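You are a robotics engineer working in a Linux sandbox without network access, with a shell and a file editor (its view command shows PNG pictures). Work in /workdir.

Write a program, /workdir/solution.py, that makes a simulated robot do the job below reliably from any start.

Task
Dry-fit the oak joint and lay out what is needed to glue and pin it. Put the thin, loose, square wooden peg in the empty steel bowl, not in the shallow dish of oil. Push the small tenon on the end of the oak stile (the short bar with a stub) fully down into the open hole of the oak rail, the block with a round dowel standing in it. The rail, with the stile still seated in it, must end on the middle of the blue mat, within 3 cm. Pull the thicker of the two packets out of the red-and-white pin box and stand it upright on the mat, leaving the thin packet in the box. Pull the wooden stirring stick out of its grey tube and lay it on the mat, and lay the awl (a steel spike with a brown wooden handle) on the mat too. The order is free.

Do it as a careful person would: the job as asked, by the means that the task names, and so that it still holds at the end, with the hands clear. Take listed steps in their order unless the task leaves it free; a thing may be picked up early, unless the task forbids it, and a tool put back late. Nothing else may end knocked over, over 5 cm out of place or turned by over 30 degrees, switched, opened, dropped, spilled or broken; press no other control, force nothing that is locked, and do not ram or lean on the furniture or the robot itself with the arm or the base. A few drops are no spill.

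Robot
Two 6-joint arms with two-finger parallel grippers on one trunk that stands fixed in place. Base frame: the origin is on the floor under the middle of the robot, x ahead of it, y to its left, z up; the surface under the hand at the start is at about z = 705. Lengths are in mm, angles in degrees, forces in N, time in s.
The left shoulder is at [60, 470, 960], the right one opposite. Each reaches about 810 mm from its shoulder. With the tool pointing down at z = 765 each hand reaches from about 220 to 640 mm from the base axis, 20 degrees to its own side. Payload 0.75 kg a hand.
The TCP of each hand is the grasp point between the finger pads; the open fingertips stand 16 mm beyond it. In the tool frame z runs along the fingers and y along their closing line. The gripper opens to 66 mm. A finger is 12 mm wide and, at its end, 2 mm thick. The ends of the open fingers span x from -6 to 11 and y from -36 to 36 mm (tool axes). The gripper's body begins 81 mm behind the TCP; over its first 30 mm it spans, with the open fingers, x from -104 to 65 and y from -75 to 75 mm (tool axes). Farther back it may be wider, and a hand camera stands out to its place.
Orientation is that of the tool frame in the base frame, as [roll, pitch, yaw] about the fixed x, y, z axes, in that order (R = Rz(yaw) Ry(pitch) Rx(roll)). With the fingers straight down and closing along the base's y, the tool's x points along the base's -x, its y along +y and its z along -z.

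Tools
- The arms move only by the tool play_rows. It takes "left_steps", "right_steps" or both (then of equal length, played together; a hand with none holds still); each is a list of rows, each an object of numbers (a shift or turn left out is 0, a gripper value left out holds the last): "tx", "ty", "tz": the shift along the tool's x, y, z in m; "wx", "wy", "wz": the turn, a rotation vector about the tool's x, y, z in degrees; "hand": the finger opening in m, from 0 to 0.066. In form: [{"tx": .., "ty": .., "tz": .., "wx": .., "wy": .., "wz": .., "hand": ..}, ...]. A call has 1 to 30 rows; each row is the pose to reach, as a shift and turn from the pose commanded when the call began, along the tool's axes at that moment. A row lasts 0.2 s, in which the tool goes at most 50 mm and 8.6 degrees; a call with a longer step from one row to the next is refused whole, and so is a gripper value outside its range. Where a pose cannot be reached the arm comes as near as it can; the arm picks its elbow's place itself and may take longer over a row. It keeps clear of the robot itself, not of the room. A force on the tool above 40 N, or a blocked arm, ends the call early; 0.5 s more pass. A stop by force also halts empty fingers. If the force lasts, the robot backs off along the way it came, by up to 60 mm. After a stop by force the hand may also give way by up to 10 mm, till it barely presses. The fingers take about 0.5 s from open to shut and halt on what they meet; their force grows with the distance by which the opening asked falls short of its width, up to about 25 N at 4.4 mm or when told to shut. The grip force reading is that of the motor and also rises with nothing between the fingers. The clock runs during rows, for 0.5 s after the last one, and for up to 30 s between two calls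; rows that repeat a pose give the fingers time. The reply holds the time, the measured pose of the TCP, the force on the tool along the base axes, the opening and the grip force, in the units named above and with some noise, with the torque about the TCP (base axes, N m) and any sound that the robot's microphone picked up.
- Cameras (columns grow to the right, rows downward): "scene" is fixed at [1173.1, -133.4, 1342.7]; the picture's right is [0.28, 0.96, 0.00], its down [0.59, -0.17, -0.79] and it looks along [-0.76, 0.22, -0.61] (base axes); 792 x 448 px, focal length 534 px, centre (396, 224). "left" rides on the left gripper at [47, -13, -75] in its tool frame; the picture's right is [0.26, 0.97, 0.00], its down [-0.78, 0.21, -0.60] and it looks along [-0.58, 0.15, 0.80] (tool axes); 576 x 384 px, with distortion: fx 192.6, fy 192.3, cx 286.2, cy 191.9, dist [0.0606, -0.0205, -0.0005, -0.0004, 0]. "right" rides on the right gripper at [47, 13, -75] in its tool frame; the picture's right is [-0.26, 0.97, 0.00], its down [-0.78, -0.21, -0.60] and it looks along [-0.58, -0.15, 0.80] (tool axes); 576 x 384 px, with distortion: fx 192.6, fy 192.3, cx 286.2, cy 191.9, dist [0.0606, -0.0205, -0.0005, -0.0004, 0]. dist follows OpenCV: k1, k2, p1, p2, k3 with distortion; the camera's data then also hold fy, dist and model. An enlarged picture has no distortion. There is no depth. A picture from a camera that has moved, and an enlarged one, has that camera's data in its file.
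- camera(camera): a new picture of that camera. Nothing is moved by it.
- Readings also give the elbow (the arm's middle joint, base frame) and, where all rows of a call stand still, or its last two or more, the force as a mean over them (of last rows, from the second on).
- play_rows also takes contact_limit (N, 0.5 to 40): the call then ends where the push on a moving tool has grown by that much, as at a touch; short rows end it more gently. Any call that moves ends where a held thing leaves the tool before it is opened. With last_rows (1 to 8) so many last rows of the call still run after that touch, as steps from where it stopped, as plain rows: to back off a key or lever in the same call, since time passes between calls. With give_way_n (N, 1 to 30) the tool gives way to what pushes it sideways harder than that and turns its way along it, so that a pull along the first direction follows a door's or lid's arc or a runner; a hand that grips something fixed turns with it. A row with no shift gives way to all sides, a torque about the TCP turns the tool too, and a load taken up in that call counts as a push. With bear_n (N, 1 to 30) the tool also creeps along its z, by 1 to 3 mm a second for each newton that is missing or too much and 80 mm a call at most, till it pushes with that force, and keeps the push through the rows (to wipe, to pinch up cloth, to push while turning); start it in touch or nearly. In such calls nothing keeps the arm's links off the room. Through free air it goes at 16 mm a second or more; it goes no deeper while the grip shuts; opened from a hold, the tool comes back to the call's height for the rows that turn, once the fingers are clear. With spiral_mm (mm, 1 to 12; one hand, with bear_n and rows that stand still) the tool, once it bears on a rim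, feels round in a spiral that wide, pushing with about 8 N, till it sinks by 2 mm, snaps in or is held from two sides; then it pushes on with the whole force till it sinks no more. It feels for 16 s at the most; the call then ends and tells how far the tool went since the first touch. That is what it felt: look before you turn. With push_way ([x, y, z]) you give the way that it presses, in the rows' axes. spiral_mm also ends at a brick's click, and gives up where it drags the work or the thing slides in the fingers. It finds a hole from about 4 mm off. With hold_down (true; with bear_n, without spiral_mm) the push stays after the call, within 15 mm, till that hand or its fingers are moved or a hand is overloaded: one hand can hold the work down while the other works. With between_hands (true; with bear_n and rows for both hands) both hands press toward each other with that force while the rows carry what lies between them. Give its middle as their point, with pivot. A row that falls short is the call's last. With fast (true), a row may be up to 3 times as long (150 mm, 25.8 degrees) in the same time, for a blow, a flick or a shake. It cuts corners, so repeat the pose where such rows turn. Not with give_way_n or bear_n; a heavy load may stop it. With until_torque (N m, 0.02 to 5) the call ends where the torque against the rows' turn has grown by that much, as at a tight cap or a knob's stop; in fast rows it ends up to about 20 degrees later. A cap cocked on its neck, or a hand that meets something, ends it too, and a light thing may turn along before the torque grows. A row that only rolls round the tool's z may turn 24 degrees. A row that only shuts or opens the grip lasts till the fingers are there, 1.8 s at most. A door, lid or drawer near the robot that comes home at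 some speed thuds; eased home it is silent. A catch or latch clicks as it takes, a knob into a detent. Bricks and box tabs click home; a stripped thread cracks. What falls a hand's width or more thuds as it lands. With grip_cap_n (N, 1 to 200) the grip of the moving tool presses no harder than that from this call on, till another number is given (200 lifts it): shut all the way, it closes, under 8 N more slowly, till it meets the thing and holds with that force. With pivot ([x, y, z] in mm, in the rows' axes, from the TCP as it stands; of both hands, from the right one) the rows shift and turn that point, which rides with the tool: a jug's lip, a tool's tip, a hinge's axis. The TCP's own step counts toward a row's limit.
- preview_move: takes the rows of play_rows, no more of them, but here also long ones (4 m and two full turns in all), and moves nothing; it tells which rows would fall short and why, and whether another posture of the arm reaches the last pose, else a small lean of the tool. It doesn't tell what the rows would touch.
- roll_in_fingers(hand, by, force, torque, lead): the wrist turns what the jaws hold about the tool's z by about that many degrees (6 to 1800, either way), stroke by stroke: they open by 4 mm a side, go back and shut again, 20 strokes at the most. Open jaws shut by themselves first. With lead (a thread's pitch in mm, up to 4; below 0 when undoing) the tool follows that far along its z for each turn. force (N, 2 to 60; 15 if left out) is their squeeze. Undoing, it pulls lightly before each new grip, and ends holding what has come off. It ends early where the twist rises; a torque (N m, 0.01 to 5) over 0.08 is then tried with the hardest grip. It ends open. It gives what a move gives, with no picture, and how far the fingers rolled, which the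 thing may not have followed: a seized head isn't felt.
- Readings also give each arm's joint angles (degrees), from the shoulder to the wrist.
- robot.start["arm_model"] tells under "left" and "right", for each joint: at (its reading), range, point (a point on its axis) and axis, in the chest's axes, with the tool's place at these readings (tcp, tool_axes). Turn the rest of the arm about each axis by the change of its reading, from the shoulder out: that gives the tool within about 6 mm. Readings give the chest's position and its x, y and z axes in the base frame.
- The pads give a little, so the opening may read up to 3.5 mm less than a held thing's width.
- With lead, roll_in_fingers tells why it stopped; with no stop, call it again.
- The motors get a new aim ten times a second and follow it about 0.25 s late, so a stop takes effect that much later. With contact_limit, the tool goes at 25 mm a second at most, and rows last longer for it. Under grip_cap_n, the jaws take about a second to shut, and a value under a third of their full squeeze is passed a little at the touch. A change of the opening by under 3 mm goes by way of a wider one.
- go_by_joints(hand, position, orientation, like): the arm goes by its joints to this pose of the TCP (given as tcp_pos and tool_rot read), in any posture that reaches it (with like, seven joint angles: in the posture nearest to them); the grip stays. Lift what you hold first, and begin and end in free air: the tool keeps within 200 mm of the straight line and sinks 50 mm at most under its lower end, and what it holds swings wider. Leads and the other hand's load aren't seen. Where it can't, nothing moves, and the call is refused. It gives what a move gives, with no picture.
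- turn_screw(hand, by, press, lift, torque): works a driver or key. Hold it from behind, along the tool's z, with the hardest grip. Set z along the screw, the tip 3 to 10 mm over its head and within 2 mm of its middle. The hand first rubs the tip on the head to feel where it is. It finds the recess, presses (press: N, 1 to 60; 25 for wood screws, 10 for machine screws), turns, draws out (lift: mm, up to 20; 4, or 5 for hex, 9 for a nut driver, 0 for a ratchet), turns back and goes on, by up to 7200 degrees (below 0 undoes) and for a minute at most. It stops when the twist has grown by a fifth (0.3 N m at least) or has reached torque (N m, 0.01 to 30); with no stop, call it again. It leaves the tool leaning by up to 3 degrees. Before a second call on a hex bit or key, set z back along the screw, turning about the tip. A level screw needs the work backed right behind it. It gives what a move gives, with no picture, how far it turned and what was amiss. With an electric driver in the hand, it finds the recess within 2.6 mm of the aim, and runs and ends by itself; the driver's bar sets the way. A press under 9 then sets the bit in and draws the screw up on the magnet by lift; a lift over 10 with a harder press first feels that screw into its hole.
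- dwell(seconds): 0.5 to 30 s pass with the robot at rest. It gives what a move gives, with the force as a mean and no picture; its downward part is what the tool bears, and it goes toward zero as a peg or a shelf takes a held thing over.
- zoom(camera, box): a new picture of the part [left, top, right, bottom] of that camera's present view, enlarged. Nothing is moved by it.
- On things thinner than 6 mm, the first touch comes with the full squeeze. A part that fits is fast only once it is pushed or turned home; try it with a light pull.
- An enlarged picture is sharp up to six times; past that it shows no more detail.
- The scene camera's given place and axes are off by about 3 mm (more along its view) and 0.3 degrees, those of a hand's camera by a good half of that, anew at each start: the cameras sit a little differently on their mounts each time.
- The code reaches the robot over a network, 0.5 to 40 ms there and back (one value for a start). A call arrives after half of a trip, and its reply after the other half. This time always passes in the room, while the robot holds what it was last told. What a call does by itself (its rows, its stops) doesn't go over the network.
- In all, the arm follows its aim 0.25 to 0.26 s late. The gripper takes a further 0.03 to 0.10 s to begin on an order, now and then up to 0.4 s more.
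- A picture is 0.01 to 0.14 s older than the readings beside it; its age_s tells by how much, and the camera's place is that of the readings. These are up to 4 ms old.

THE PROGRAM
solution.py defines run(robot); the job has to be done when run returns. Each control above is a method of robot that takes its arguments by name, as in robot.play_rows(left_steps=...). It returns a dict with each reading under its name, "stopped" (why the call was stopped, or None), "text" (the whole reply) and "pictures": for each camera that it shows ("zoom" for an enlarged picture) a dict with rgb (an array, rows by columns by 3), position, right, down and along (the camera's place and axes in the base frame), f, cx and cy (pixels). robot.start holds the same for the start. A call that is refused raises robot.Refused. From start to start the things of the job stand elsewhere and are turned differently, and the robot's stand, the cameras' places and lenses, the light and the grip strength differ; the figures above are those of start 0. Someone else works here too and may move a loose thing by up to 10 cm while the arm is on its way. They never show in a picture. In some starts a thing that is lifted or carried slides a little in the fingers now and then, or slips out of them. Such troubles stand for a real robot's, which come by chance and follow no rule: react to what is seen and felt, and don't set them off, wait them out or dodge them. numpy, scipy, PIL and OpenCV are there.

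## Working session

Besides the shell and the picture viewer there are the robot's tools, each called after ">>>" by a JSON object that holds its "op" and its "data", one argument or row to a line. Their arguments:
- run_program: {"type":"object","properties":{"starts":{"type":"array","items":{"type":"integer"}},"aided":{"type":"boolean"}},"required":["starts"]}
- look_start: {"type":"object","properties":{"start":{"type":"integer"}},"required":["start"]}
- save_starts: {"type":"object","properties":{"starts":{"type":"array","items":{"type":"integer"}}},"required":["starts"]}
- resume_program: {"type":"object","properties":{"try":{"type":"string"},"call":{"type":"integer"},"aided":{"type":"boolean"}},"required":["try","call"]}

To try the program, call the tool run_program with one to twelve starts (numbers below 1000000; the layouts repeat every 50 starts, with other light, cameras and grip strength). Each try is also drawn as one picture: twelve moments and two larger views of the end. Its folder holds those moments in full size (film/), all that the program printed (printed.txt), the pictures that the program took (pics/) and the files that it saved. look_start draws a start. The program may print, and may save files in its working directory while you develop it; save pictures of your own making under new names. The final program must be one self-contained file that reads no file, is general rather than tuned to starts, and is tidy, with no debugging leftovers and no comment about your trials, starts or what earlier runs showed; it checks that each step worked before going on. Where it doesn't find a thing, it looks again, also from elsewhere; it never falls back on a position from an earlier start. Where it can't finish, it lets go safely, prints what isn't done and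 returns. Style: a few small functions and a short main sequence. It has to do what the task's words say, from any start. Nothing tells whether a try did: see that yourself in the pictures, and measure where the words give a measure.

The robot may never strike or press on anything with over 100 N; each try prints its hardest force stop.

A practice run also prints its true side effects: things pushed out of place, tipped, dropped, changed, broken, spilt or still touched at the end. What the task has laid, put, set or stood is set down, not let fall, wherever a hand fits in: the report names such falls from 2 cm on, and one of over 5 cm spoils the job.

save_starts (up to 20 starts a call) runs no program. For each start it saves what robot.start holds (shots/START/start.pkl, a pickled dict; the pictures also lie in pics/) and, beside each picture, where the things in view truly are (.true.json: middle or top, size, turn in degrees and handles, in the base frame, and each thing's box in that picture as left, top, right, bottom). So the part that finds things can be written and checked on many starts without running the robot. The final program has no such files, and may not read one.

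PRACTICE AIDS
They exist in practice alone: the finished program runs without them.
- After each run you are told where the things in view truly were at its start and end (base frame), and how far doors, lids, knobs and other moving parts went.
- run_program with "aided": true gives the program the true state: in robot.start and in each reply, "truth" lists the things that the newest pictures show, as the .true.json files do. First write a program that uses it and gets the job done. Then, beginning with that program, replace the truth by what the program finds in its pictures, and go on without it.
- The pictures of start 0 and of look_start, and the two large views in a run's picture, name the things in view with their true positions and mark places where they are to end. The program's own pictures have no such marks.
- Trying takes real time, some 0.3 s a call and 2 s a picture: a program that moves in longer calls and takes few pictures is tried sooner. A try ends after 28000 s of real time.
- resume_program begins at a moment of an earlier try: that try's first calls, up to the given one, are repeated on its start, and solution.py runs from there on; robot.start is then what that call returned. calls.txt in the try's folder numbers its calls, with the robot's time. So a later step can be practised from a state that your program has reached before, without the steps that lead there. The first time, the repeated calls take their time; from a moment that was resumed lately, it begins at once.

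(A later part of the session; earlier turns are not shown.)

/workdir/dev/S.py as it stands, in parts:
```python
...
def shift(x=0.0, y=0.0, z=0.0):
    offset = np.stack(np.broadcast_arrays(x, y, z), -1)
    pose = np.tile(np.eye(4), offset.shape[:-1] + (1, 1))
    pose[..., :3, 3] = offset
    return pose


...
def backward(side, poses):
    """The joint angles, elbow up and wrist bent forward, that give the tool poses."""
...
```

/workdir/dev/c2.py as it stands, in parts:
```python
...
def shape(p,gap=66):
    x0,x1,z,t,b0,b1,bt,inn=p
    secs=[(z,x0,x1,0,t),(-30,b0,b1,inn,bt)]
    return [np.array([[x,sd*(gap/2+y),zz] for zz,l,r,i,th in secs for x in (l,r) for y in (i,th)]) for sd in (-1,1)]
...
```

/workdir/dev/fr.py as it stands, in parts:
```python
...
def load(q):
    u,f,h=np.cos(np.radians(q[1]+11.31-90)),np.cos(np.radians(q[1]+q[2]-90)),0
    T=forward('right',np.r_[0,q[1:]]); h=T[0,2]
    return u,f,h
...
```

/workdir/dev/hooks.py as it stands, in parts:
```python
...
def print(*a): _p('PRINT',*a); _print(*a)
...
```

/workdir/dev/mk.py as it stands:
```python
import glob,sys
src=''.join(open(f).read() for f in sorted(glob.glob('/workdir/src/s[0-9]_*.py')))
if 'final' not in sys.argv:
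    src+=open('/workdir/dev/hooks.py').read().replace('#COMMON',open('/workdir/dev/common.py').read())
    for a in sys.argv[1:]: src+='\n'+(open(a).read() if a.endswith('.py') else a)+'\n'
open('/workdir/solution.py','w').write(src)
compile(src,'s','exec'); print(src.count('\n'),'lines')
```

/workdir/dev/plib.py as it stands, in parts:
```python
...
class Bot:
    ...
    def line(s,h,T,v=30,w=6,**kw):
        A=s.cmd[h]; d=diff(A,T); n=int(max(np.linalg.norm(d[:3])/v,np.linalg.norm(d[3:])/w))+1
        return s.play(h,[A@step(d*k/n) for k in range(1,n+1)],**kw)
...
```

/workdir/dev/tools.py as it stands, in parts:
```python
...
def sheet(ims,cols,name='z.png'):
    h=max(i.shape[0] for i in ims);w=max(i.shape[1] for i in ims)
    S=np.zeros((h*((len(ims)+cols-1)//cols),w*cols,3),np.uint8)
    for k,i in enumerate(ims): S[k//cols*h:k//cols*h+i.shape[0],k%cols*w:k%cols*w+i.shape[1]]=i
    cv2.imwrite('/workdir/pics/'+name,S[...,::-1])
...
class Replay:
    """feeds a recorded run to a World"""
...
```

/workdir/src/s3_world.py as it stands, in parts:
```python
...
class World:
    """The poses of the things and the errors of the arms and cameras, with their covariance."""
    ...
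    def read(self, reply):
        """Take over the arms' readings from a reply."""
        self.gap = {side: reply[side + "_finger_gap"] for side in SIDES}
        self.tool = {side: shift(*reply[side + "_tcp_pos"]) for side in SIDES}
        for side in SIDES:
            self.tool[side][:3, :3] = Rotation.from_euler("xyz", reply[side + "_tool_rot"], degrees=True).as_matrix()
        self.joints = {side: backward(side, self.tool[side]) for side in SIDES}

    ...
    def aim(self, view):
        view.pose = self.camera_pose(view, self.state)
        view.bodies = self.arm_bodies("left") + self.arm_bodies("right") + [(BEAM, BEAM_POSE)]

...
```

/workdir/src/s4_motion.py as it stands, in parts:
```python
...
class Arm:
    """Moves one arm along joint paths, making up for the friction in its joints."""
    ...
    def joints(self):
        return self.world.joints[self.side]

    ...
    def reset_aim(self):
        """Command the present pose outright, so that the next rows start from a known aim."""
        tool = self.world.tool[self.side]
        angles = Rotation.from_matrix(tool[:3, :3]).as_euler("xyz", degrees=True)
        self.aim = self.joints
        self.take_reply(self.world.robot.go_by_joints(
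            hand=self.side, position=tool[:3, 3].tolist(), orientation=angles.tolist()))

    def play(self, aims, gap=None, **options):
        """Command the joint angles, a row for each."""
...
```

View /workdir/runs/008_start0/film.png

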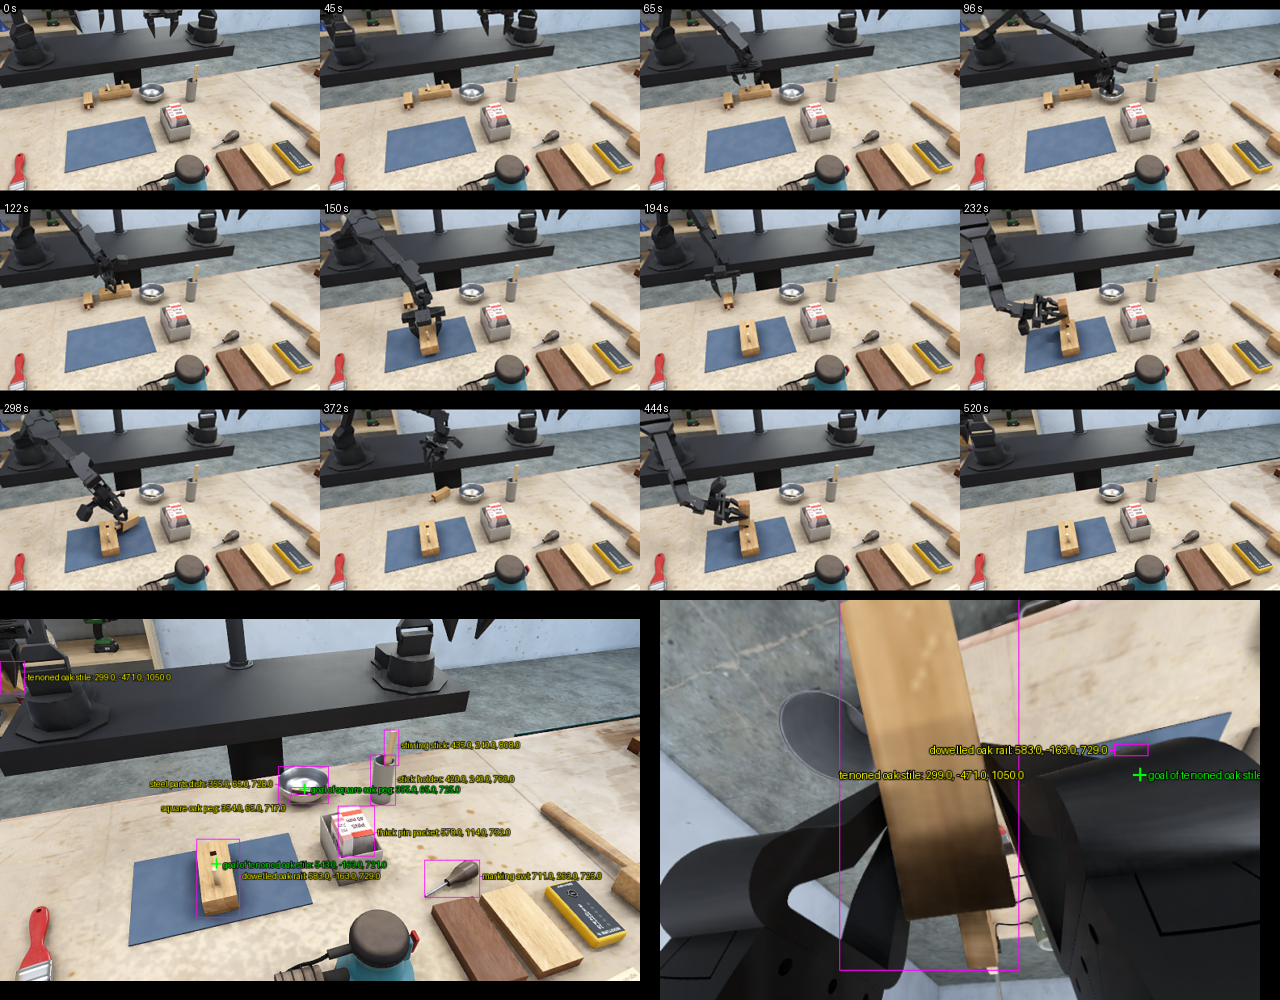

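```bash
cd /workdir/dev; cat > lg.py <<'E'
from tools import *
import sys,re
run,a,b=sys.argv[1],int(sys.argv[2]),int(sys.argv[3]); side=sys.argv[4]
R=Replay(run); last=None
for n,k,kw,r in R.log:
    if side+'_tcp_pos' in r and k not in('camera','zoom'):
        T=shift(*r[side+'_tcp_pos']); T[:3,:3]=Rotation.from_euler('xyz',r[side+'_tool_rot'],degrees=True).as_matrix(); q=backward(side,T)
        if a<=n<=b: print(n,k[:6],r['time'],T[:3,3],'dq',np.round(q-last,2).tolist(),'F',r[side+'_contact_force'],r[side+'_finger_gap'],{x:y for x,y in kw.items() if x not in(side+'_steps','position','orientation','hand','push_way')},r['stopped'] or '',[l for l in r['text'].split('\n') if not re.match(r'(left|right|time|chest)',l)])
        last=q
    if a<=n<=b and len(sys.argv)>5:
        for t in r.get('truth',[]):
            if any(x in t['name'] for x in sys.argv[5:]): print('      ',n,t['name'],t.get('centre',t.get('top')),t.get('yaw'),t.get('tilt'))
E
python3 lg.py 008_start0 110 131 right stile mortise | cut -c1-420; python3 lg.py 008_start0 207 219 right stile mortise| cut -c1-420
cat > sh.py <<'E'
import sys,glob
from tools import *
run=sys.argv[1]; ims=[]
for n in sys.argv[3:]:
    f=glob.glob(f'/workdir/runs/{run}/o{int(n):03d}_*.jpg')[0]; im=cv2.imread(f)[...,::-1]; im=cv2.resize(im,(int(im.shape[1]*384/im.shape[0]),384),interpolation=cv2.INTER_AREA)[:,:680].copy(); cv2.putText(im,n,(5,18),0,.6,(255,0,0),2); ims.append(im)
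sheet(ims,int(sys.argv[2]))
E
ls ../runs/008_start0/o2[01]*; python3 sh.py 008_start0 2 120 121 208 209
```

```text
110 play_r 219.4 [ 532.8 -160.7  829. ] dq [0.52, 1.5, -0.77, 1.34, -0.6, -0.63] F [-15.3, -5.9, 6.7] 39.3 {}  []
       110 tenoned oak stile [543.0, -160.0, 826.0] 180.0 1
       110 rail mortise [541.0, -159.0, 721.0] 180.0 None
       111 tenoned oak stile [543.0, -160.0, 826.0] 180.0 1
       111 rail mortise [541.0, -159.0, 721.0] 180.0 None
       112 tenoned oak stile [543.0, -160.0, 826.0] 180.0 1
       112 rail mortise [541.0, -159.0, 721.0] 180.0 None
113 play_r 225.0 [ 532.6 -160.6  823.3] dq [0.16, 0.47, -0.34, -0.83, -0.55, -0.63] F [-11.9, -4.1, 5.2] 39.3 {}  []
       113 tenoned oak stile [542.0, -160.0, 821.0] -180.0 1
       113 rail mortise [541.0, -159.0, 721.0] 180.0 None
       114 tenoned oak stile [542.0, -160.0, 821.0] -180.0 1
       114 rail mortise [541.0, -159.0, 721.0] 180.0 None
       115 tenoned oak stile [542.0, -160.0, 820.0] -180.0 1
       115 rail mortise [541.0, -159.0, 721.0] 180.0 None
116 play_r 230.8 [ 530.5 -162.   813.5] dq [-0.09, 1.06, -0.05, -0.07, 0.05, -0.36] F [-13.5, -2.5, 5.8] 39.3 {}  []
       116 tenoned oak stile [540.0, -161.0, 811.0] -180.0 1
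       116 rail mortise [541.0, -159.0, 721.0] 180.0 None
       117 tenoned oak stile [540.0, -161.0, 811.0] -180.0 1
       117 rail mortise [541.0, -159.0, 721.0] 180.0 None
       118 tenoned oak stile [540.0, -162.0, 811.0] -180.0 1
       118 rail mortise [541.0, -159.0, 721.0] 180.0 None
119 play_r 236.2 [ 531.7 -160.   813. ] dq [0.15, 0.16, 0.28, 1.36, -0.46, -0.84] F [2.5, 0.2, 3.4] 39.3 {}  []
       119 tenoned oak stile [542.0, -159.0, 810.0] 179.0 0
       119 rail mortise [541.0, -159.0, 721.0] 180.0 None
       120 tenoned oak stile [542.0, -159.0, 810.0] 179.0 0
       120 rail mortise [541.0, -159.0, 721.0] 180.0 None
       121 tenoned oak stile [541.0, -159.0, 810.0] 179.0 0
       121 rail mortise [541.0, -159.0, 721.0] 180.0 None
122 play_r 241.9 [ 531.7 -161.1  811.1] dq [-0.05, 0.15, -0.33, -0.85, -0.02, 0.17] F [-16.5, -2.8, 5.3] 39.3 {}  []
       122 tenoned oak stile [542.0, -160.0, 808.0] 180.0 1
       122 rail mortise [541.0, -159.0, 721.0] 180.0 None
123 play_r 242.7 [ 531.5 -161.5  810.7] dq [-0.18, 0.41, -0.26, 0.38, 0.73, -0.04] F [-12.6, -2.7, 5.7] 39.3 {}  []
       123 tenoned oak stile [541.0, -160.0, 808.0] -180.0 0
       123 rail mortise [541.0, -159.0, 721.0] 180.0 None
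124 play_r 243.4 [ 532.4 -161.1  811.9] dq [0.07, -0.29, 0.25, 0.24, -0.47, 0.17] F [15.6, 2.7, -11.3] 39.3 {}  []
       124 tenoned oak stile [542.0, -160.0, 809.0] 180.0 0
       124 rail mortise [541.0, -159.0, 721.0] 180.0 None
125 play_r 244.7 [ 534.9 -159.7  809.1] dq [0.01, 0.82, -0.59, 0.99, -0.0, -1.26] F [-11.7, -4.4, 10.7] 39.3 {}  []
       125 tenoned oak stile [545.0, -159.0, 806.0] 179.0 1
       125 rail mortise [541.0, -159.0, 721.0] 180.0 None
126 play_r 261.6 [ 533.8 -163.4  804.3] dq [-0.84, 2.14, -2.07, -0.3, 3.36, -3.56] F [16.1, 2.1, 8.3] 39.4 {'bear_n': 10, 'spiral_mm': 5}  ['the right tool went since the first touch: [-1.5, -4.0, -4.4]']
       126 tenoned oak stile [544.0, -162.0, 806.0] -177.0 4
       126 rail mortise [542.0, -160.0, 721.0] 180.0 None
127 go_by_ 262.4 [ 533.6 -162.9  804.4] dq [0.06, 0.02, -0.09, -0.06, 0.04, 0.1] F [-1.2, -0.2, 9.1] 39.4 {}  []
       127 tenoned oak stile [543.0, -162.0, 806.0] -177.0 4
       127 rail mortise [542.0, -160.0, 721.0] 180.0 None
128 play_r 264.1 [ 536.4 -155.   802.7] dq [0.97, -0.09, 0.6, 2.1, -2.37, 1.73] F [-0.4, -0.9, 18.3] 39.3 {}  []
       128 tenoned oak stile [547.0, -155.0, 806.0] 180.0 6
       128 rail mortise [542.0, -160.0, 721.0] 180.0 None
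129 play_r 266.6 [ 536.6 -154.9  802.6] dq [0.01, -0.0, 0.03, 0.08, -0.09, -0.02] F [-2.3, -1.3, 20.0] 39.3 {'bear_n': 15}  []
       129 tenoned oak stile [547.0, -155.0, 806.0] 180.0 6
       129 rail mortise [542.0, -160.0, 721.0] 180.0 None
130 go_by_ 267.4 [ 536.8 -154.5  802.9] dq [0.02, 0.05, -0.12, 0.04, 0.07, 0.18] F [-1.6, 0.3, 7.8] 39.3 {}  []
       130 tenoned oak stile [547.0, -154.0, 806.0] 180.0 6
       130 rail mortise [542.0, -160.0, 721.0] 180.0 None
131 play_r 268.5 [ 535.6 -155.1  799.5] dq [-0.02, 0.3, 0.09, -0.05, -0.0, -0.09] F [3.3, 0.6, 4.7] 56.2 {}  []
       131 tenoned oak stile [537.0, -86.0, 742.0] 125.0 104
       131 rail mortise [542.0, -160.0, 721.0] -180.0 None
207 play_r 419.3 [ 533.3 -154.8  818.5] dq [0.02, 0.21, 0.92, 1.21, -0.62, -1.67] F [3.2, -0.6, 4.6] 29.3 {}  []
       207 tenoned oak stile [542.0, -161.0, 809.0] -90.0 0
       207 rail mortise [542.0, -160.0, 721.0] -180.0 None
       208 tenoned oak stile [542.0, -161.0, 809.0] -90.0 0
       208 rail mortise [542.0, -160.0, 721.0] -180.0 None
       209 tenoned oak stile [542.0, -161.0, 808.0] -90.0 0
       209 rail mortise [542.0, -160.0, 721.0] -180.0 None
210 play_r 424.5 [ 533.2 -154.4  817. ] dq [0.08, 0.13, 0.01, 0.04, -0.2, 0.06] F [-17.4, -5.0, 5.0] 29.3 {}  []
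       210 tenoned oak stile [542.0, -161.0, 807.0] -91.0 0
       210 rail mortise [542.0, -160.0, 721.0] -180.0 None
211 play_r 425.2 [ 534.1 -154.9  818.6] dq [-0.13, 0.05, -0.44, -0.31, 0.45, 0.46] F [-17.1, -4.7, 4.4] 29.3 {}  []
       211 tenoned oak stile [543.0, -161.0, 809.0] -90.0 0
       211 rail mortise [542.0, -160.0, 721.0] -180.0 None
212 play_r 425.9 [ 535.  -153.6  820. ] dq [0.09, 0.04, -0.37, -0.04, 0.07, 0.66] F [-13.6, -4.3, 2.5] 29.3 {}  []
       212 tenoned oak stile [544.0, -160.0, 810.0] -91.0 0
       212 rail mortise [542.0, -160.0, 721.0] -180.0 None
213 play_r 427.2 [ 535.3 -153.7  815.9] dq [-0.11, 0.5, 0.46, 1.53, -0.3, -2.07] F [2.6, 0.1, 9.0] 29.3 {}  []
       213 tenoned oak stile [544.0, -160.0, 806.0] -91.0 1
       213 rail mortise [542.0, -160.0, 721.0] -180.0 None
214 play_r 444.0 [ 531.8 -156.7  809.4] dq [-0.23, -0.32, 3.16, 3.72, -1.46, -5.65] F [7.9, 0.8, 12.2] 29.6 {'bear_n': 10, 'spiral_mm': 5}  ['the right tool went since the first touch: [-3.2, -3.1, -6.9]']
       214 tenoned oak stile [542.0, -163.0, 806.0] -92.0 9
       214 rail mortise [543.0, -162.0, 721.0] -180.0 None
215 go_by_ 444.7 [ 531.7 -156.4  809.4] dq [0.02, 0.04, -0.01, 0.1, 0.05, -0.0] F [-2.2, 0.1, 7.5] 29.6 {}  []
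       215 tenoned oak stile [542.0, -163.0, 807.0] -92.0 9
       215 rail mortise [542.0, -162.0, 721.0] -180.0 None
216 play_r 446.5 [ 536.2 -146.   804.6] dq [0.88, 2.54, -4.77, -2.62, 1.26, 4.18] F [-13.1, -1.8, 14.5] 29.5 {}  []
       216 tenoned oak stile [545.0, -152.0, 804.0] -91.0 20
       216 rail mortise [543.0, -162.0, 721.0] -180.0 None
217 play_r 449.1 [ 535.6 -141.6  800.2] dq [0.36, 1.01, -0.72, 0.72, 0.16, -0.95] F [-8.2, 3.7, 17.0] 29.0 {'bear_n': 15}  []
       217 tenoned oak stile [545.0, -147.0, 802.0] -91.0 26
       217 rail mortise [543.0, -162.0, 721.0] -180.0 None
218 go_by_ 449.8 [ 535.6 -141.2  800. ] dq [0.02, 0.08, -0.05, 0.12, 0.03, -0.07] F [3.1, 2.2, 6.7] 29.0 {}  []
       218 tenoned oak stile [545.0, -147.0, 802.0] -91.0 27
       218 rail mortise [543.0, -163.0, 721.0] -180.0 None
219 play_r 451.1 [ 534.2 -141.7  796.6] dq [0.02, 0.23, 0.18, -0.08, -0.11, -0.05] F [-1.1, -0.8, 6.5] 46.2 {}  []
       219 tenoned oak stile [538.0, -94.0, 743.0] 91.0 105
       219 rail mortise [543.0, -163.0, 721.0] -180.0 None
../runs/008_start0/o200_right.jpg
../runs/008_start0/o202_scene.jpg
../runs/008_start0/o203_right.jpg
../runs/008_start0/o205_scene.jpg
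../runs/008_start0/o206_right.jpg
../runs/008_start0/o208_scene.jpg
../runs/008_start0/o209_right.jpg
```

View /workdir/pics/z.png

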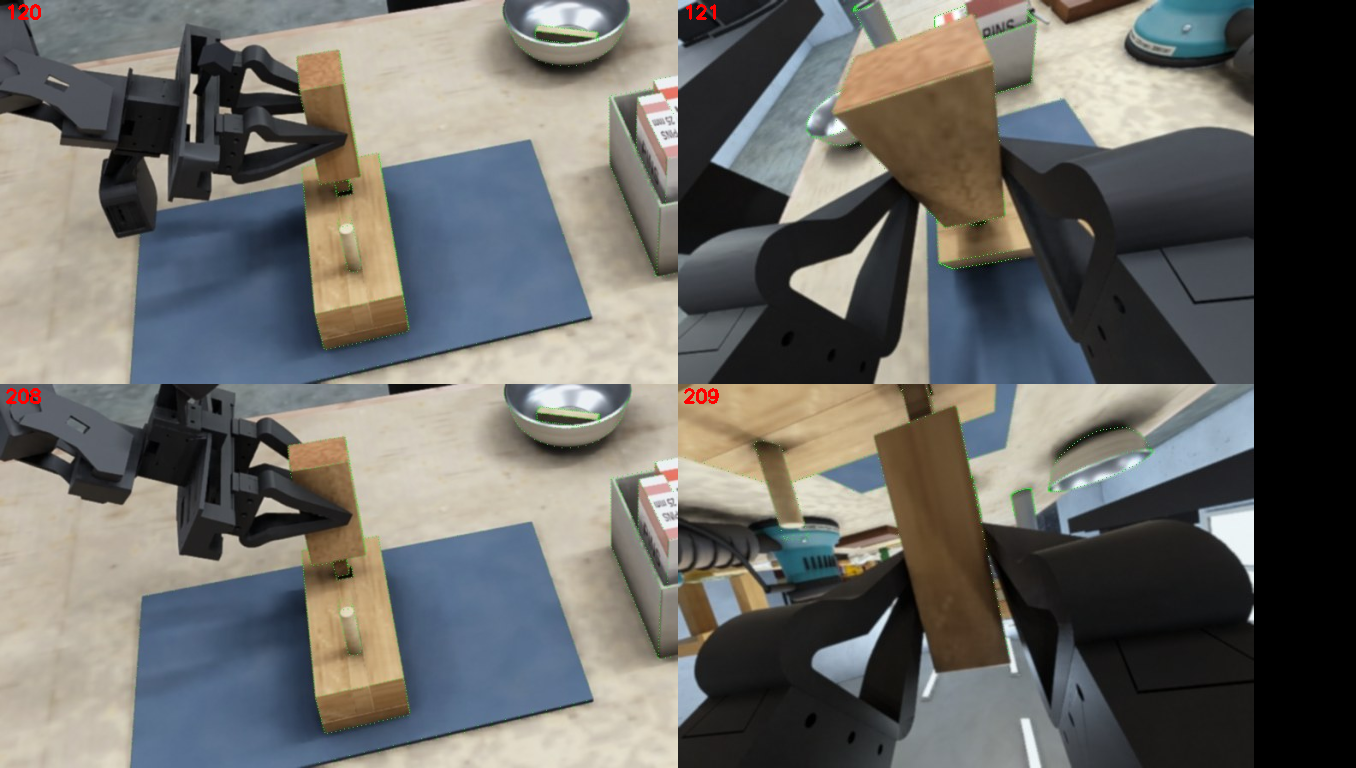

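```bash
cd /workdir/dev; grep -n " 21[0-9]\.\| 22[0-5]\." ../runs/008_start0/calls.txt | cut -c1-120; head -3 ../runs/008_start0/calls.txt | cut -c1-200
cat > e1.py <<'E'
def _run(robot):
    w=World.__new__(World); w.robot=robot; w.loosen=lambda *a:None; w.read(robot.start)
    a=Arm(w,'right'); a.reset_aim(); D=[]
    def go(d,rows=1):
        a.play([a.aim+d]*rows); D.append((a.aim.copy(),a.joints.copy(),_R.t))
    st=np.array([.05,-.2,-.1,.15,-.1,.15])
    for k in range(22): go(st)
    for k in range(3): go(0*st,5)
    for k in range(28): go(-st)
    for k in range(3): go(0*st,5)
    for k in range(8): go(3*st)
    for k in range(8): go(-3*st)
    for k in range(14): go(st*[1,0,1,1,1,1])
    for k in range(14): go(-st*[1,0,1,1,1,1])
    _pickle.dump(D,open('D.pkl','wb'))
E
python3 mk.py e1.py
```

```text
105:105 210.5 s play_rows
106:106 210.5 s zoom
107:107 211.9 s zoom
108:108 214.8 s camera
109:109 215.8 s zoom
110:110 219.4 s play_rows
111:111 219.4 s zoom
112:112 220.9 s zoom
113:113 225.0 s play_rows
114:114 225.0 s zoom
1 0.9 s go_by_joints
2 1.7 s go_by_joints
3 5.7 s play_rows
1382 lines
```

>>> {"op": "resume_program", "data": {
  "try": "008_start0",
  "call": 105,
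  "aided": true
}}

```text
start 0: the program ran to its end; ended at 288 s after 101 calls; force stops 0; side effects: stile is still touched; picture: runs/009_start0/film.png
truly, at the start (base frame, mm): square oak peg middle [278.0, -131.0, 750.0], turned -86.0 degrees; steel parts dish middle [355.0, 65.0, 728.0], turned 18.0 degrees; tenoned oak stile middle [322.0, -230.0, 720.0], turned -90.0 degrees; rail mortise top [289.0, -142.0, 717.0], turned -90.0 degrees; dowelled oak rail middle [289.0, -102.0, 725.0], turned -90.0 degrees; top side of the mat top [580.0, -160.0, 709.0], turned -90.0 degrees; thick pin packet middle [578.0, 114.0, 752.0], turned -90.0 degrees; stirring stick middle [435.0, 240.0, 808.0], turned -90.0 degrees; marking awl middle [711.0, 263.0, 725.0], turned -164.0 degrees; stick holder middle [420.0, 240.0, 760.0], turned -90.0 degrees; tight dowel middle [289.0, -62.0, 761.0], slid to 0.0 (shut 0.0, open 20.0); thin pin packet middle [610.0, 75.0, 763.0], turned -90.0 degrees; panel pin box middle [590.0, 100.0, 742.0], turned -90.0 degrees; non-slip mat middle [580.0, -160.0, 707.0], turned -90.0 degrees
truly, at the end (base frame, mm): square oak peg middle [354.0, 65.0, 717.0], turned 152.0 degrees; steel parts dish middle [355.0, 65.0, 728.0], turned 18.0 degrees; tenoned oak stile middle [530.0, -170.0, 810.0], turned -179.0 degrees; rail mortise top [541.0, -159.0, 721.0], turned 180.0 degrees; dowelled oak rail middle [581.0, -159.0, 729.0], turned 180.0 degrees; thick pin packet middle [578.0, 114.0, 752.0], turned -90.0 degrees; stirring stick middle [435.0, 240.0, 808.0], turned -90.0 degrees; marking awl middle [711.0, 263.0, 725.0], turned -164.0 degrees; tight dowel middle [621.0, -160.0, 765.0], slid to 0.0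 (shut 0.0, open 20.0); non-slip mat middle [580.0, -160.0, 707.0], turned -90.0 degrees; thin pin packet middle [610.0, 75.0, 763.0], turned -90.0 degrees; panel pin box middle [590.0, 100.0, 742.0], turned -90.0 degrees; glue brush middle [670.0, -460.0, 713.0], turned 8.0 degrees; orbital sander cord middle [880.0, -285.0, 722.0]; stick holder middle [420.0, 240.0, 760.0], turned -90.0 degrees; orbital sander middle [850.0, 5.0, 771.0], turned -90.0 degrees
truly, parts that move: tight dowel slides from 0 (shut) to 20 (open) mm: 0 at the start, 0 to 0 on the way, 0 at the end; abrasives drawer slides from 0 (shut) to 380 (open) mm: 0 at the start, 0 to 0 on the way, 0 at the end; marking drawer slides from 0 (shut) to 380 (open) mm: 0 at the start, 0 to 0 on the way, 0 at the end; tapes drawer slides from 0 (shut) to 380 (open) mm: 0 at the start, 0 to 0 on the way, 0 at the end
calls 101 sim 288.2 cpu 0
```

```bash
cd /workdir/dev; cat > e1p.py <<'E'
from tools import *
import sys
D=pickle.load(open(f'/workdir/runs/{sys.argv[1]}/D.pkl','rb')); A=np.array([d[0] for d in D]); Q=np.array([d[1] for d in D]); print(Q[0])
ims=[]
for j in range(6):
    im=np.full((330,660,3),255,np.uint8); lo,hi=min(A[:,j].min(),Q[:,j].min()),max(A[:,j].max(),Q[:,j].max()); f=lambda i,v:(int(30+i*620/len(A)),int(315-(v-lo)/(hi-lo)*300))
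    for v in np.arange(np.ceil(lo*2)/2,hi,.5): cv2.line(im,f(0,v),f(len(A),v),(225,225,225)); cv2.putText(im,f'{v:.1f}',(0,f(0,v)[1]),0,.33,(0,0,0))
    for i in range(len(A)): cv2.circle(im,f(i,A[i,j]),2,(255,0,0),-1); cv2.circle(im,f(i,Q[i,j]),2,(0,0,255),-1)
    cv2.putText(im,f'joint {j}',(560,20),0,.5,(0,0,0)); ims.append(im)
sheet(ims,2)
E
python3 e1p.py 009_start0
```

```text
[14.3 48.8 81.5 76.8 65.6 54.7]
```

View /workdir/pics/z.png

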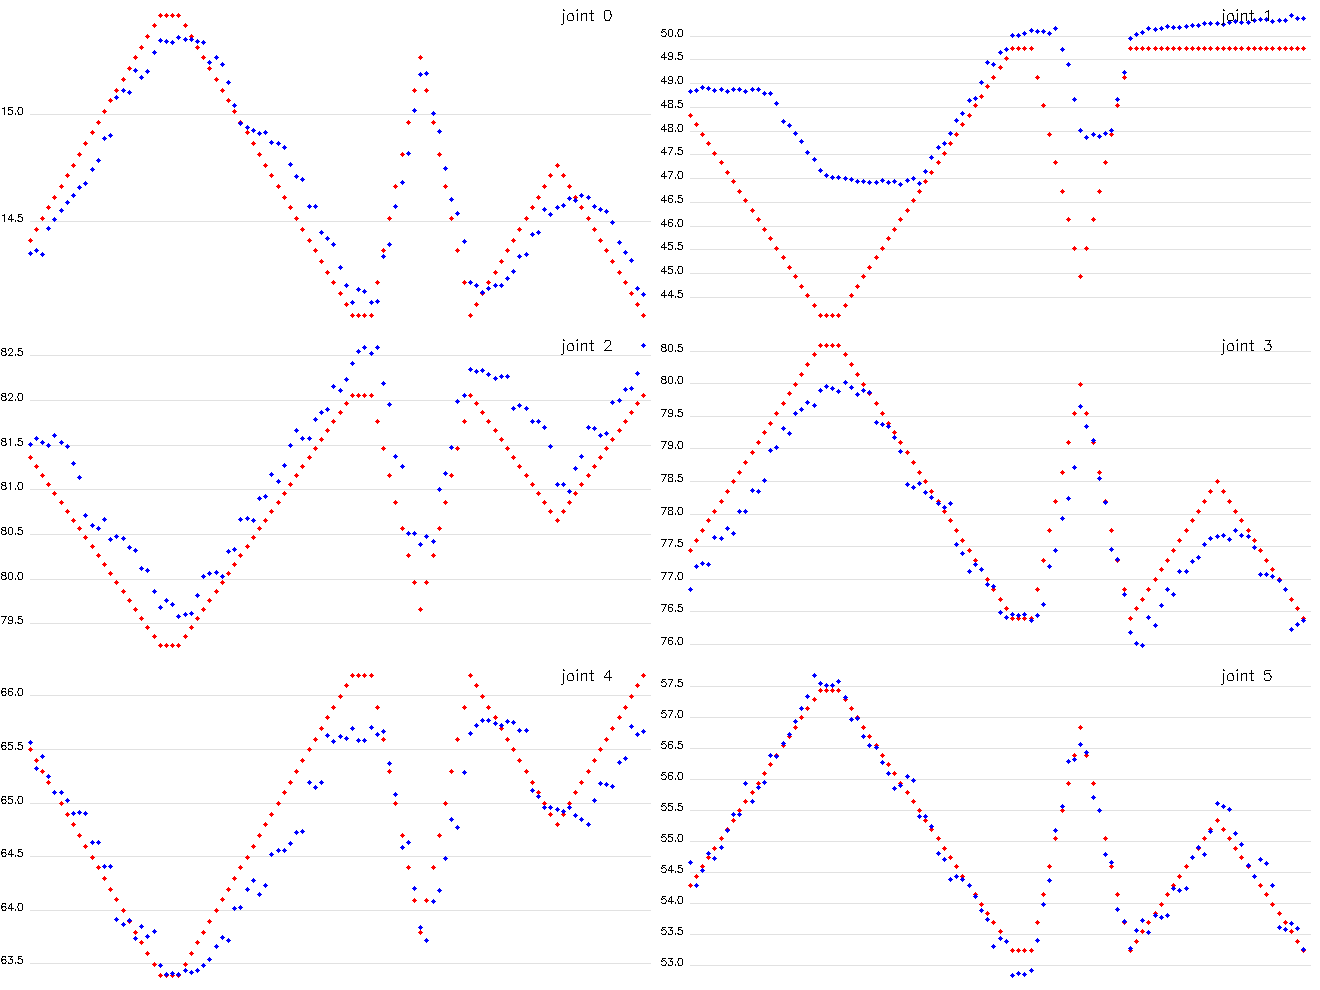

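```bash
cd /workdir/dev; cat > e1q.py <<'E'
from tools import *
np.set_printoptions(precision=2)
D=pickle.load(open('/workdir/runs/009_start0/D.pkl','rb')); log=pickle.load(open('/workdir/runs/009_start0/log.pkl','rb'))[1:]
for i in list(range(19,50))+list(range(72,86)):
    a,q,t=D[i]; r=log[i][3]; print(i,np.array(r['right_joint angles'])[[0,1,3,4,5,6]],'ik',q,'lead',a-q,r['right_tcp_pos'])
E
python3 e1q.py
```

```text
19 [15.2 47.7 80.  79.8 63.8 57.3] ik [15.2  47.56 80.09 79.71 63.75 57.34] lead [ 0.16 -3.03 -0.63  0.58 -0.16 -0.19] [544.3, -155.8, 855.6]
20 [15.3 47.5 79.8 79.8 63.8 57.6] ik [15.29 47.41 79.86 79.67 63.8  57.69] lead [ 0.13 -3.08 -0.5   0.77 -0.31 -0.39] [544.9, -154.7, 858.2]
21 [15.3 47.3 79.6 79.9 63.5 57.5] ik [15.35 47.17 79.68 79.9  63.48 57.56] lead [ 0.12 -3.03 -0.42  0.69 -0.09 -0.11] [547.1, -153.9, 861.5]
22 [15.3 47.2 79.6 80.  63.5 57.5] ik [15.34 47.06 79.76 79.95 63.4  57.52] lead [ 0.12 -2.93 -0.49  0.64 -0.01 -0.07] [547.3, -154.0, 862.1]
23 [15.3 47.1 79.6 80.  63.5 57.5] ik [15.34 47.01 79.72 79.92 63.41 57.53] lead [ 0.13 -2.88 -0.46  0.67 -0.01 -0.08] [547.5, -154.0, 862.7]
24 [15.3 47.1 79.5 80.  63.5 57.5] ik [15.36 47.02 79.59 79.89 63.4  57.58] lead [ 0.11 -2.89 -0.32  0.71 -0.01 -0.13] [547.9, -153.7, 863.2]
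25 [15.3 47.1 79.5 80.  63.5 57.3] ik [15.35 47.01 79.6  80.02 63.43 57.33] lead [ 0.06 -2.68 -0.24  0.43  0.06 -0.03] [548.0, -153.6, 863.6]
26 [15.3 47.  79.6 80.  63.5 56.9] ik [15.35 46.98 79.62 79.94 63.42 56.98] lead [ 0.01 -2.45 -0.16  0.36  0.18  0.17] [547.9, -153.7, 863.6]
27 [15.3 47.  79.7 79.9 63.5 56.9] ik [15.34 46.93 79.82 79.83 63.44 56.99] lead [-0.03 -2.2  -0.26  0.32  0.25  0.  ] [546.9, -154.1, 862.8]
28 [15.3 47.  80.  79.9 63.5 56.6] ik [15.34 46.95 80.02 79.89 63.48 56.69] lead [-0.07 -2.02 -0.36  0.11  0.31  0.16] [546.0, -154.3, 861.8]
29 [15.2 47.  80.  79.9 63.6 56.5] ik [15.24 46.91 80.06 79.86 63.54 56.55] lead [-0.03 -1.78 -0.3  -0.02  0.36  0.15] [546.2, -155.1, 862.0]
30 [15.2 47.  80.  79.4 63.7 56.5] ik [15.27 46.93 80.07 79.41 63.66 56.51] lead [-0.1  -1.6  -0.21  0.29  0.33  0.03] [544.9, -155.3, 860.9]
31 [15.2 47.  80.  79.4 63.7 56.2] ik [15.24 46.95 80.03 79.38 63.74 56.29] lead [-0.12 -1.42 -0.07  0.17  0.35  0.11] [544.9, -155.5, 860.9]
32 [15.2 47.  80.3 79.3 63.7 56.1] ik [15.15 46.93 80.31 79.34 63.72 56.11] lead [-0.09 -1.2  -0.25  0.05  0.48  0.14] [544.2, -156.6, 859.6]
33 [15.  47.  80.3 79.2 64.1 55.8] ik [15.04 46.95 80.34 79.17 64.01 55.87] lead [-0.03 -1.01 -0.17  0.07  0.28  0.23] [543.5, -157.5, 859.4]
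34 [14.9 47.  80.6 79.  64.1 55.8] ik [14.96 46.89 80.67 78.96 64.03 55.91] lead [ 0.01 -0.75 -0.41  0.14  0.37  0.04] [542.2, -158.8, 857.8]
35 [14.9 47.  80.7 78.5 64.2 56. ] ik [14.94 46.96 80.68 78.46 64.2  56.06] lead [-0.03 -0.63 -0.31  0.49  0.3  -0.26] [540.8, -159.4, 856.1]
36 [14.9 47.  80.7 78.4 64.3 55.9] ik [14.93 47.   80.65 78.41 64.28 55.98] lead [-0.06 -0.46 -0.19  0.39  0.32 -0.33] [540.6, -159.5, 855.9]
37 [14.9 47.  80.7 78.4 64.3 55.4] ik [14.91 46.89 80.91 78.47 64.15 55.4 ] lead [-0.1  -0.16 -0.35  0.17  0.54  0.1 ] [540.2, -159.9, 855.6]
38 [14.9 47.2 80.9 78.4 64.3 55.3] ik [14.91 47.14 80.93 78.34 64.23 55.42] lead [-0.15 -0.21 -0.26  0.16  0.57 -0.07] [539.2, -160.1, 852.9]
39 [14.9 47.6 81.  78.2 64.6 55.3] ik [14.87 47.44 81.17 78.25 64.52 55.25] lead [-0.15 -0.31 -0.41  0.09  0.38 -0.05] [536.8, -160.8, 849.2]
40 [14.9 47.7 81.  78.2 64.6 54.8] ik [14.87 47.66 81.09 78.17 64.56 54.82] lead [-0.2  -0.32 -0.23  0.03  0.44  0.23] [536.5, -160.9, 847.4]
41 [14.8 47.9 81.1 78.2 64.6 54.7] ik [14.85 47.75 81.27 78.11 64.55 54.71] lead [-0.23 -0.22 -0.31 -0.06  0.54  0.18] [535.5, -161.4, 845.5]
42 [14.8 48.  81.4 78.2 64.6 54.3] ik [14.77 47.95 81.5  78.17 64.62 54.4 ] lead [-0.2  -0.22 -0.44 -0.28  0.57  0.35] [534.4, -162.3, 842.8]
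43 [14.7 48.3 81.4 77.4 64.8 54.5] ik [14.71 48.23 81.66 77.53 64.72 54.44] lead [-0.19 -0.29 -0.5   0.22  0.57  0.16] [532.0, -163.8, 838.1]
44 [14.7 48.5 81.5 77.4 64.8 54.4] ik [14.7  48.37 81.58 77.4  64.74 54.39] lead [-0.23 -0.24 -0.32  0.19  0.66  0.06] [531.9, -164.0, 836.9]
45 [14.6 48.8 81.5 77.2 65.2 54.2] ik [14.57 48.64 81.58 77.12 65.19 54.31] lead [-0.16 -0.31 -0.21  0.33  0.3  -0.01] [530.2, -165.2, 834.5]
46 [14.6 48.8 81.6 77.2 65.2 54.1] ik [14.57 48.69 81.79 77.22 65.15 54.11] lead [-0.21 -0.16 -0.33  0.07  0.45  0.04] [529.4, -165.4, 833.2]
47 [14.4 49.1 81.8 77.2 65.2 53.8] ik [14.45 49.03 81.86 77.15 65.19 53.9 ] lead [-0.14 -0.29 -0.3  -0.01  0.5   0.1 ] [528.7, -166.7, 829.7]
48 [14.4 49.5 81.9 77.  65.6 53.7] ik [14.42 49.44 81.9  76.92 65.63 53.76] lead [-0.16 -0.51 -0.24  0.08  0.17  0.09] [526.1, -167.2, 826.0]
49 [14.4 49.5 82.  76.9 65.6 53.3] ik [14.39 49.4  82.15 76.88 65.58 53.31] lead [-0.18 -0.27 -0.39 -0.04  0.32  0.39] [525.2, -167.8, 825.0]
72 [14.2 50.1 82.2 76.1 65.8 53.5] ik [14.2  50.03 82.32 76.01 65.72 53.58] lead [-0.09 -0.29 -0.36  0.53  0.37 -0.18] [521.9, -170.9, 816.8]
73 [14.2 50.2 82.2 76.1 65.8 53.7] ik [14.17 50.08 82.33 75.99 65.77 53.73] lead [-0.   -0.35 -0.47  0.7   0.22 -0.18] [521.7, -171.2, 816.3]
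74 [14.2 50.2 82.2 76.4 65.8 53.5] ik [14.19 50.15 82.3  76.41 65.77 53.53] lead [ 0.02 -0.42 -0.53  0.43  0.13  0.17] [522.4, -170.5, 816.8]
75 [14.2 50.2 82.2 76.4 65.8 53.7] ik [14.2  50.15 82.25 76.29 65.75 53.81] lead [ 0.06 -0.42 -0.59  0.71  0.05  0.04] [522.4, -170.5, 816.7]
76 [14.2 50.3 82.2 76.6 65.8 53.7] ik [14.2  50.15 82.27 76.59 65.73 53.78] lead [ 0.11 -0.42 -0.71  0.55 -0.03  0.22] [522.9, -170.2, 817.2]
77 [14.2 50.3 82.2 76.9 65.8 53.8] ik [14.23 50.19 82.27 76.85 65.76 53.82] lead [ 0.13 -0.46 -0.81  0.44 -0.17  0.33] [523.0, -169.6, 817.5]
78 [14.3 50.3 81.8 76.9 65.8 54.1] ik [14.27 50.18 81.91 76.76 65.76 54.25] lead [ 0.15 -0.45 -0.55  0.68 -0.26  0.05] [524.5, -169.0, 819.0]
79 [14.3 50.3 81.8 77.2 65.7 54.2] ik [14.34 50.18 81.95 77.12 65.68 54.22] lead [ 0.13 -0.45 -0.69  0.48 -0.28  0.23] [524.8, -168.1, 819.5]
80 [14.3 50.3 81.8 77.2 65.7 54.2] ik [14.35 50.2  81.91 77.11 65.67 54.24] lead [ 0.17 -0.47 -0.75  0.63 -0.38  0.36] [524.9, -168.0, 819.5]
81 [14.5 50.3 81.7 77.3 65.2 54.7] ik [14.44 50.23 81.77 77.28 65.12 54.75] lead [ 0.12 -0.49 -0.71  0.62  0.08 -0.  ] [526.9, -167.3, 819.2]
82 [14.5 50.3 81.6 77.4 65.1 54.9] ik [14.45 50.23 81.77 77.33 65.07 54.9 ] lead [ 0.17 -0.5  -0.81  0.71  0.03 -0.  ] [527.1, -167.2, 819.2]
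83 [14.5 50.3 81.6 77.6 65.  54.7] ik [14.56 50.26 81.7  77.54 64.95 54.8 ] lead [ 0.11 -0.53 -0.83  0.66  0.04  0.24] [527.5, -166.1, 819.5]
84 [14.5 50.4 81.3 77.6 65.  55.2] ik [14.53 50.26 81.48 77.62 64.96 55.16] lead [ 0.18 -0.53 -0.72  0.72 -0.06  0.04] [528.8, -165.9, 820.7]
85 [14.6 50.4 80.9 77.6 65.  55.6] ik [14.56 50.26 81.06 77.65 64.94 55.62] lead [ 0.2  -0.52 -0.39  0.84 -0.14 -0.27] [530.8, -165.1, 822.7]
```

```bash
cd /workdir/dev; head -29 ../runs/008_start0/dbg.txt | cut -c1-330; python3 sh.py 008_start0 2 6 8 14 15
```

```text
[3 6s]     travel left miss [ 0.7  0.2 -1.6] [-0.1 -0.2  0.1] at [ 300.7  470.2 1038.4] lead [-0.  -1.6  0.1  0.  -0.2 -0.1] F [12.6, -1.7, 5.2] 
[4 9s]     travel right miss [ 0.4  0.4 -1.9] [ 0.1 -0.2 -0.1] at [ 300.4 -469.6 1038.1] lead [-0.2 -1.6  0.  -0.2 -0.1 -0.2] F [12.9, 1.6, 5.9] 
[5 9s] look scene f1172 0.1s 
[6 9s] look scene f1322 0.1s 
[7 9s] look scene f989 0.1s 
[8 9s] look scene f934 0.1s 
[8 9s]   best mat 0.94 [ 579.6 -162.9  707. ] 90 1.2s [-0.4 -2.9  0. ]
[8 9s]   best rail 0.81 [ 287.3 -105.4  725. ] 91 1.8s [-1.7 -3.4  0. ]
[8 9s]   best stile 0.13 [ 282.1 -145.3  778.3] -33 0.2s [-39.9  84.7  58.3]
[8 9s]   best stile 0.78 [ 319.7 -233.9  720. ] 0 1.3s [-2.3 -3.9  0. ]
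[8 9s]   best bowl 0.76 [354.3  61.8 728. ] 2 0.7s [-0.7 -3.2  0. ]
[8 9s]   best box 0.73 [589.8  96.9 742.5] -0 2.6s [-0.2 -3.1  0.5]
[8 9s]   best packet 0.59 [575.7 111.7 752. ] 1 1.1s [-2.3 -2.3  0. ]
[8 9s]   best thin packet 0.65 [609.9  72.1 762.9] 0 1.1s [-0.1 -2.9 -0.1]
[8 9s]   best tube 0.84 [419.2 236.9 760. ] 2 1.0s [-0.8 -3.1  0. ]
[8 9s]   best stick 0.63 [428.  241.7 806.2] 168 0.9s [-7.   1.7 -1.8]
[8 9s]   best awl 0.58 [390.4 246.2 720.1] 153 1.2s [-320.6  -16.8   -0.9]
[8 9s]   best peg 0.75 [ 277.5 -134.1  750. ] -176 0.8s [-0.5 -3.1  0. ]
[9 31s]     travel right miss [0.9 0.2 1.8] [-0.1  0.3  0.3] at [ 340.9 -169.8 1011.8] lead [ 0.1 -0.1 -0.5  0.1 -0.5  0.3] F [-9.9, -10.3, -2.6] 
[10 31s] look right f193 1.6s mat:0.96/0.73[-0.6 -3.2  0. ] rail:0.76/0.82[-1.3 -3.   0.1] stile:0.77/1.00[-0.8 -3.3 -0. ] bowl:0.84/0.83[ 0.1 -3.1 -0.1] tube:0.76/0.21[-0.8 -2.7 -0. ] awl:0.05/0.68[-321.5  -16.2   -0.9]
[11 31s] look right f395 1.0s mat:0.94/0.43[-0.6 -3.2  0. ] rail:0.81/0.78[-1.3 -3.   0.2] stile:0.83/1.00[-0.8 -3.5 -0. ] bowl:0.87/0.52[-0.2 -3.2 -0.2] peg:0.95/0.78[-1.5 -2.9 -0. ]
[11 31s]   track awl 0.06/0.69 [389.4 246.8 720.1] [-321.6  -16.2   -0.9]  0.2s
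[11 31s]   best awl 0.53 [ 266.  -183.   720.1] 93 0.6s [-445.  -446.    -0.9]
[12 39s]     travel right miss [-1.9  0.3 -1.9] [-0.2 -0.3  0.1] at [ 298.1 -469.7 1038.1] lead [-0.3 -1.2 -0.3 -0.   0.2 -0.1] F [13.2, 0.9, 2.7] 
[13 43s]     travel left miss [ 1.1 -2.2  1. ] [0.2 0.1 0.1] at [ 381.1  167.8 1031. ] lead [-0.  -0.7  0.1  0.1 -0.3 -0.2] F [-12.2, 12.8, -6.2] 
[14 43s] look left f193 1.7s mat:0.96/0.47[-0.6 -3.2  0.1] bowl:0.94/0.74[-0.4 -3.1 -0.2] box:0.57/0.76[-0.4 -2.7  0.5] packe:0.69/0.70[-0.6 -2.7  0. ] thin :0.52/0.69[-0.9 -2.3 -0.1] tube:0.71/0.97[-0.9 -2.6  0. ] stick:0.22/0.77[-7.4  1.1 -1.7]
[15 43s] look left f395 0.9s bowl:0.96/0.74[-0.6 -2.9 -0.3] box:0.79/0.50[-0.6 -2.6  0.4] packe:0.76/0.48[-0.7 -2.6  0. ] thin :0.62/0.37[-0.8 -2.3 -0. ] tube:0.74/0.96[-0.9 -2.7  0. ] stick:0.27/0.76[-7.4  1.1 -1.7]
[15 43s]   track stick 0.53/1.81 [441.4 241.7 805.1] [ 6.4  1.7 -2.9]  0.3s
[15 43s] GRIP peg right [ 276.7 -133.8  766.3] lean 15 toward -176 x 4 q [  52.6   35.6  100.1   11.    55.5 -141.8] site [-0.2  0.  16.3] 0.2s
```

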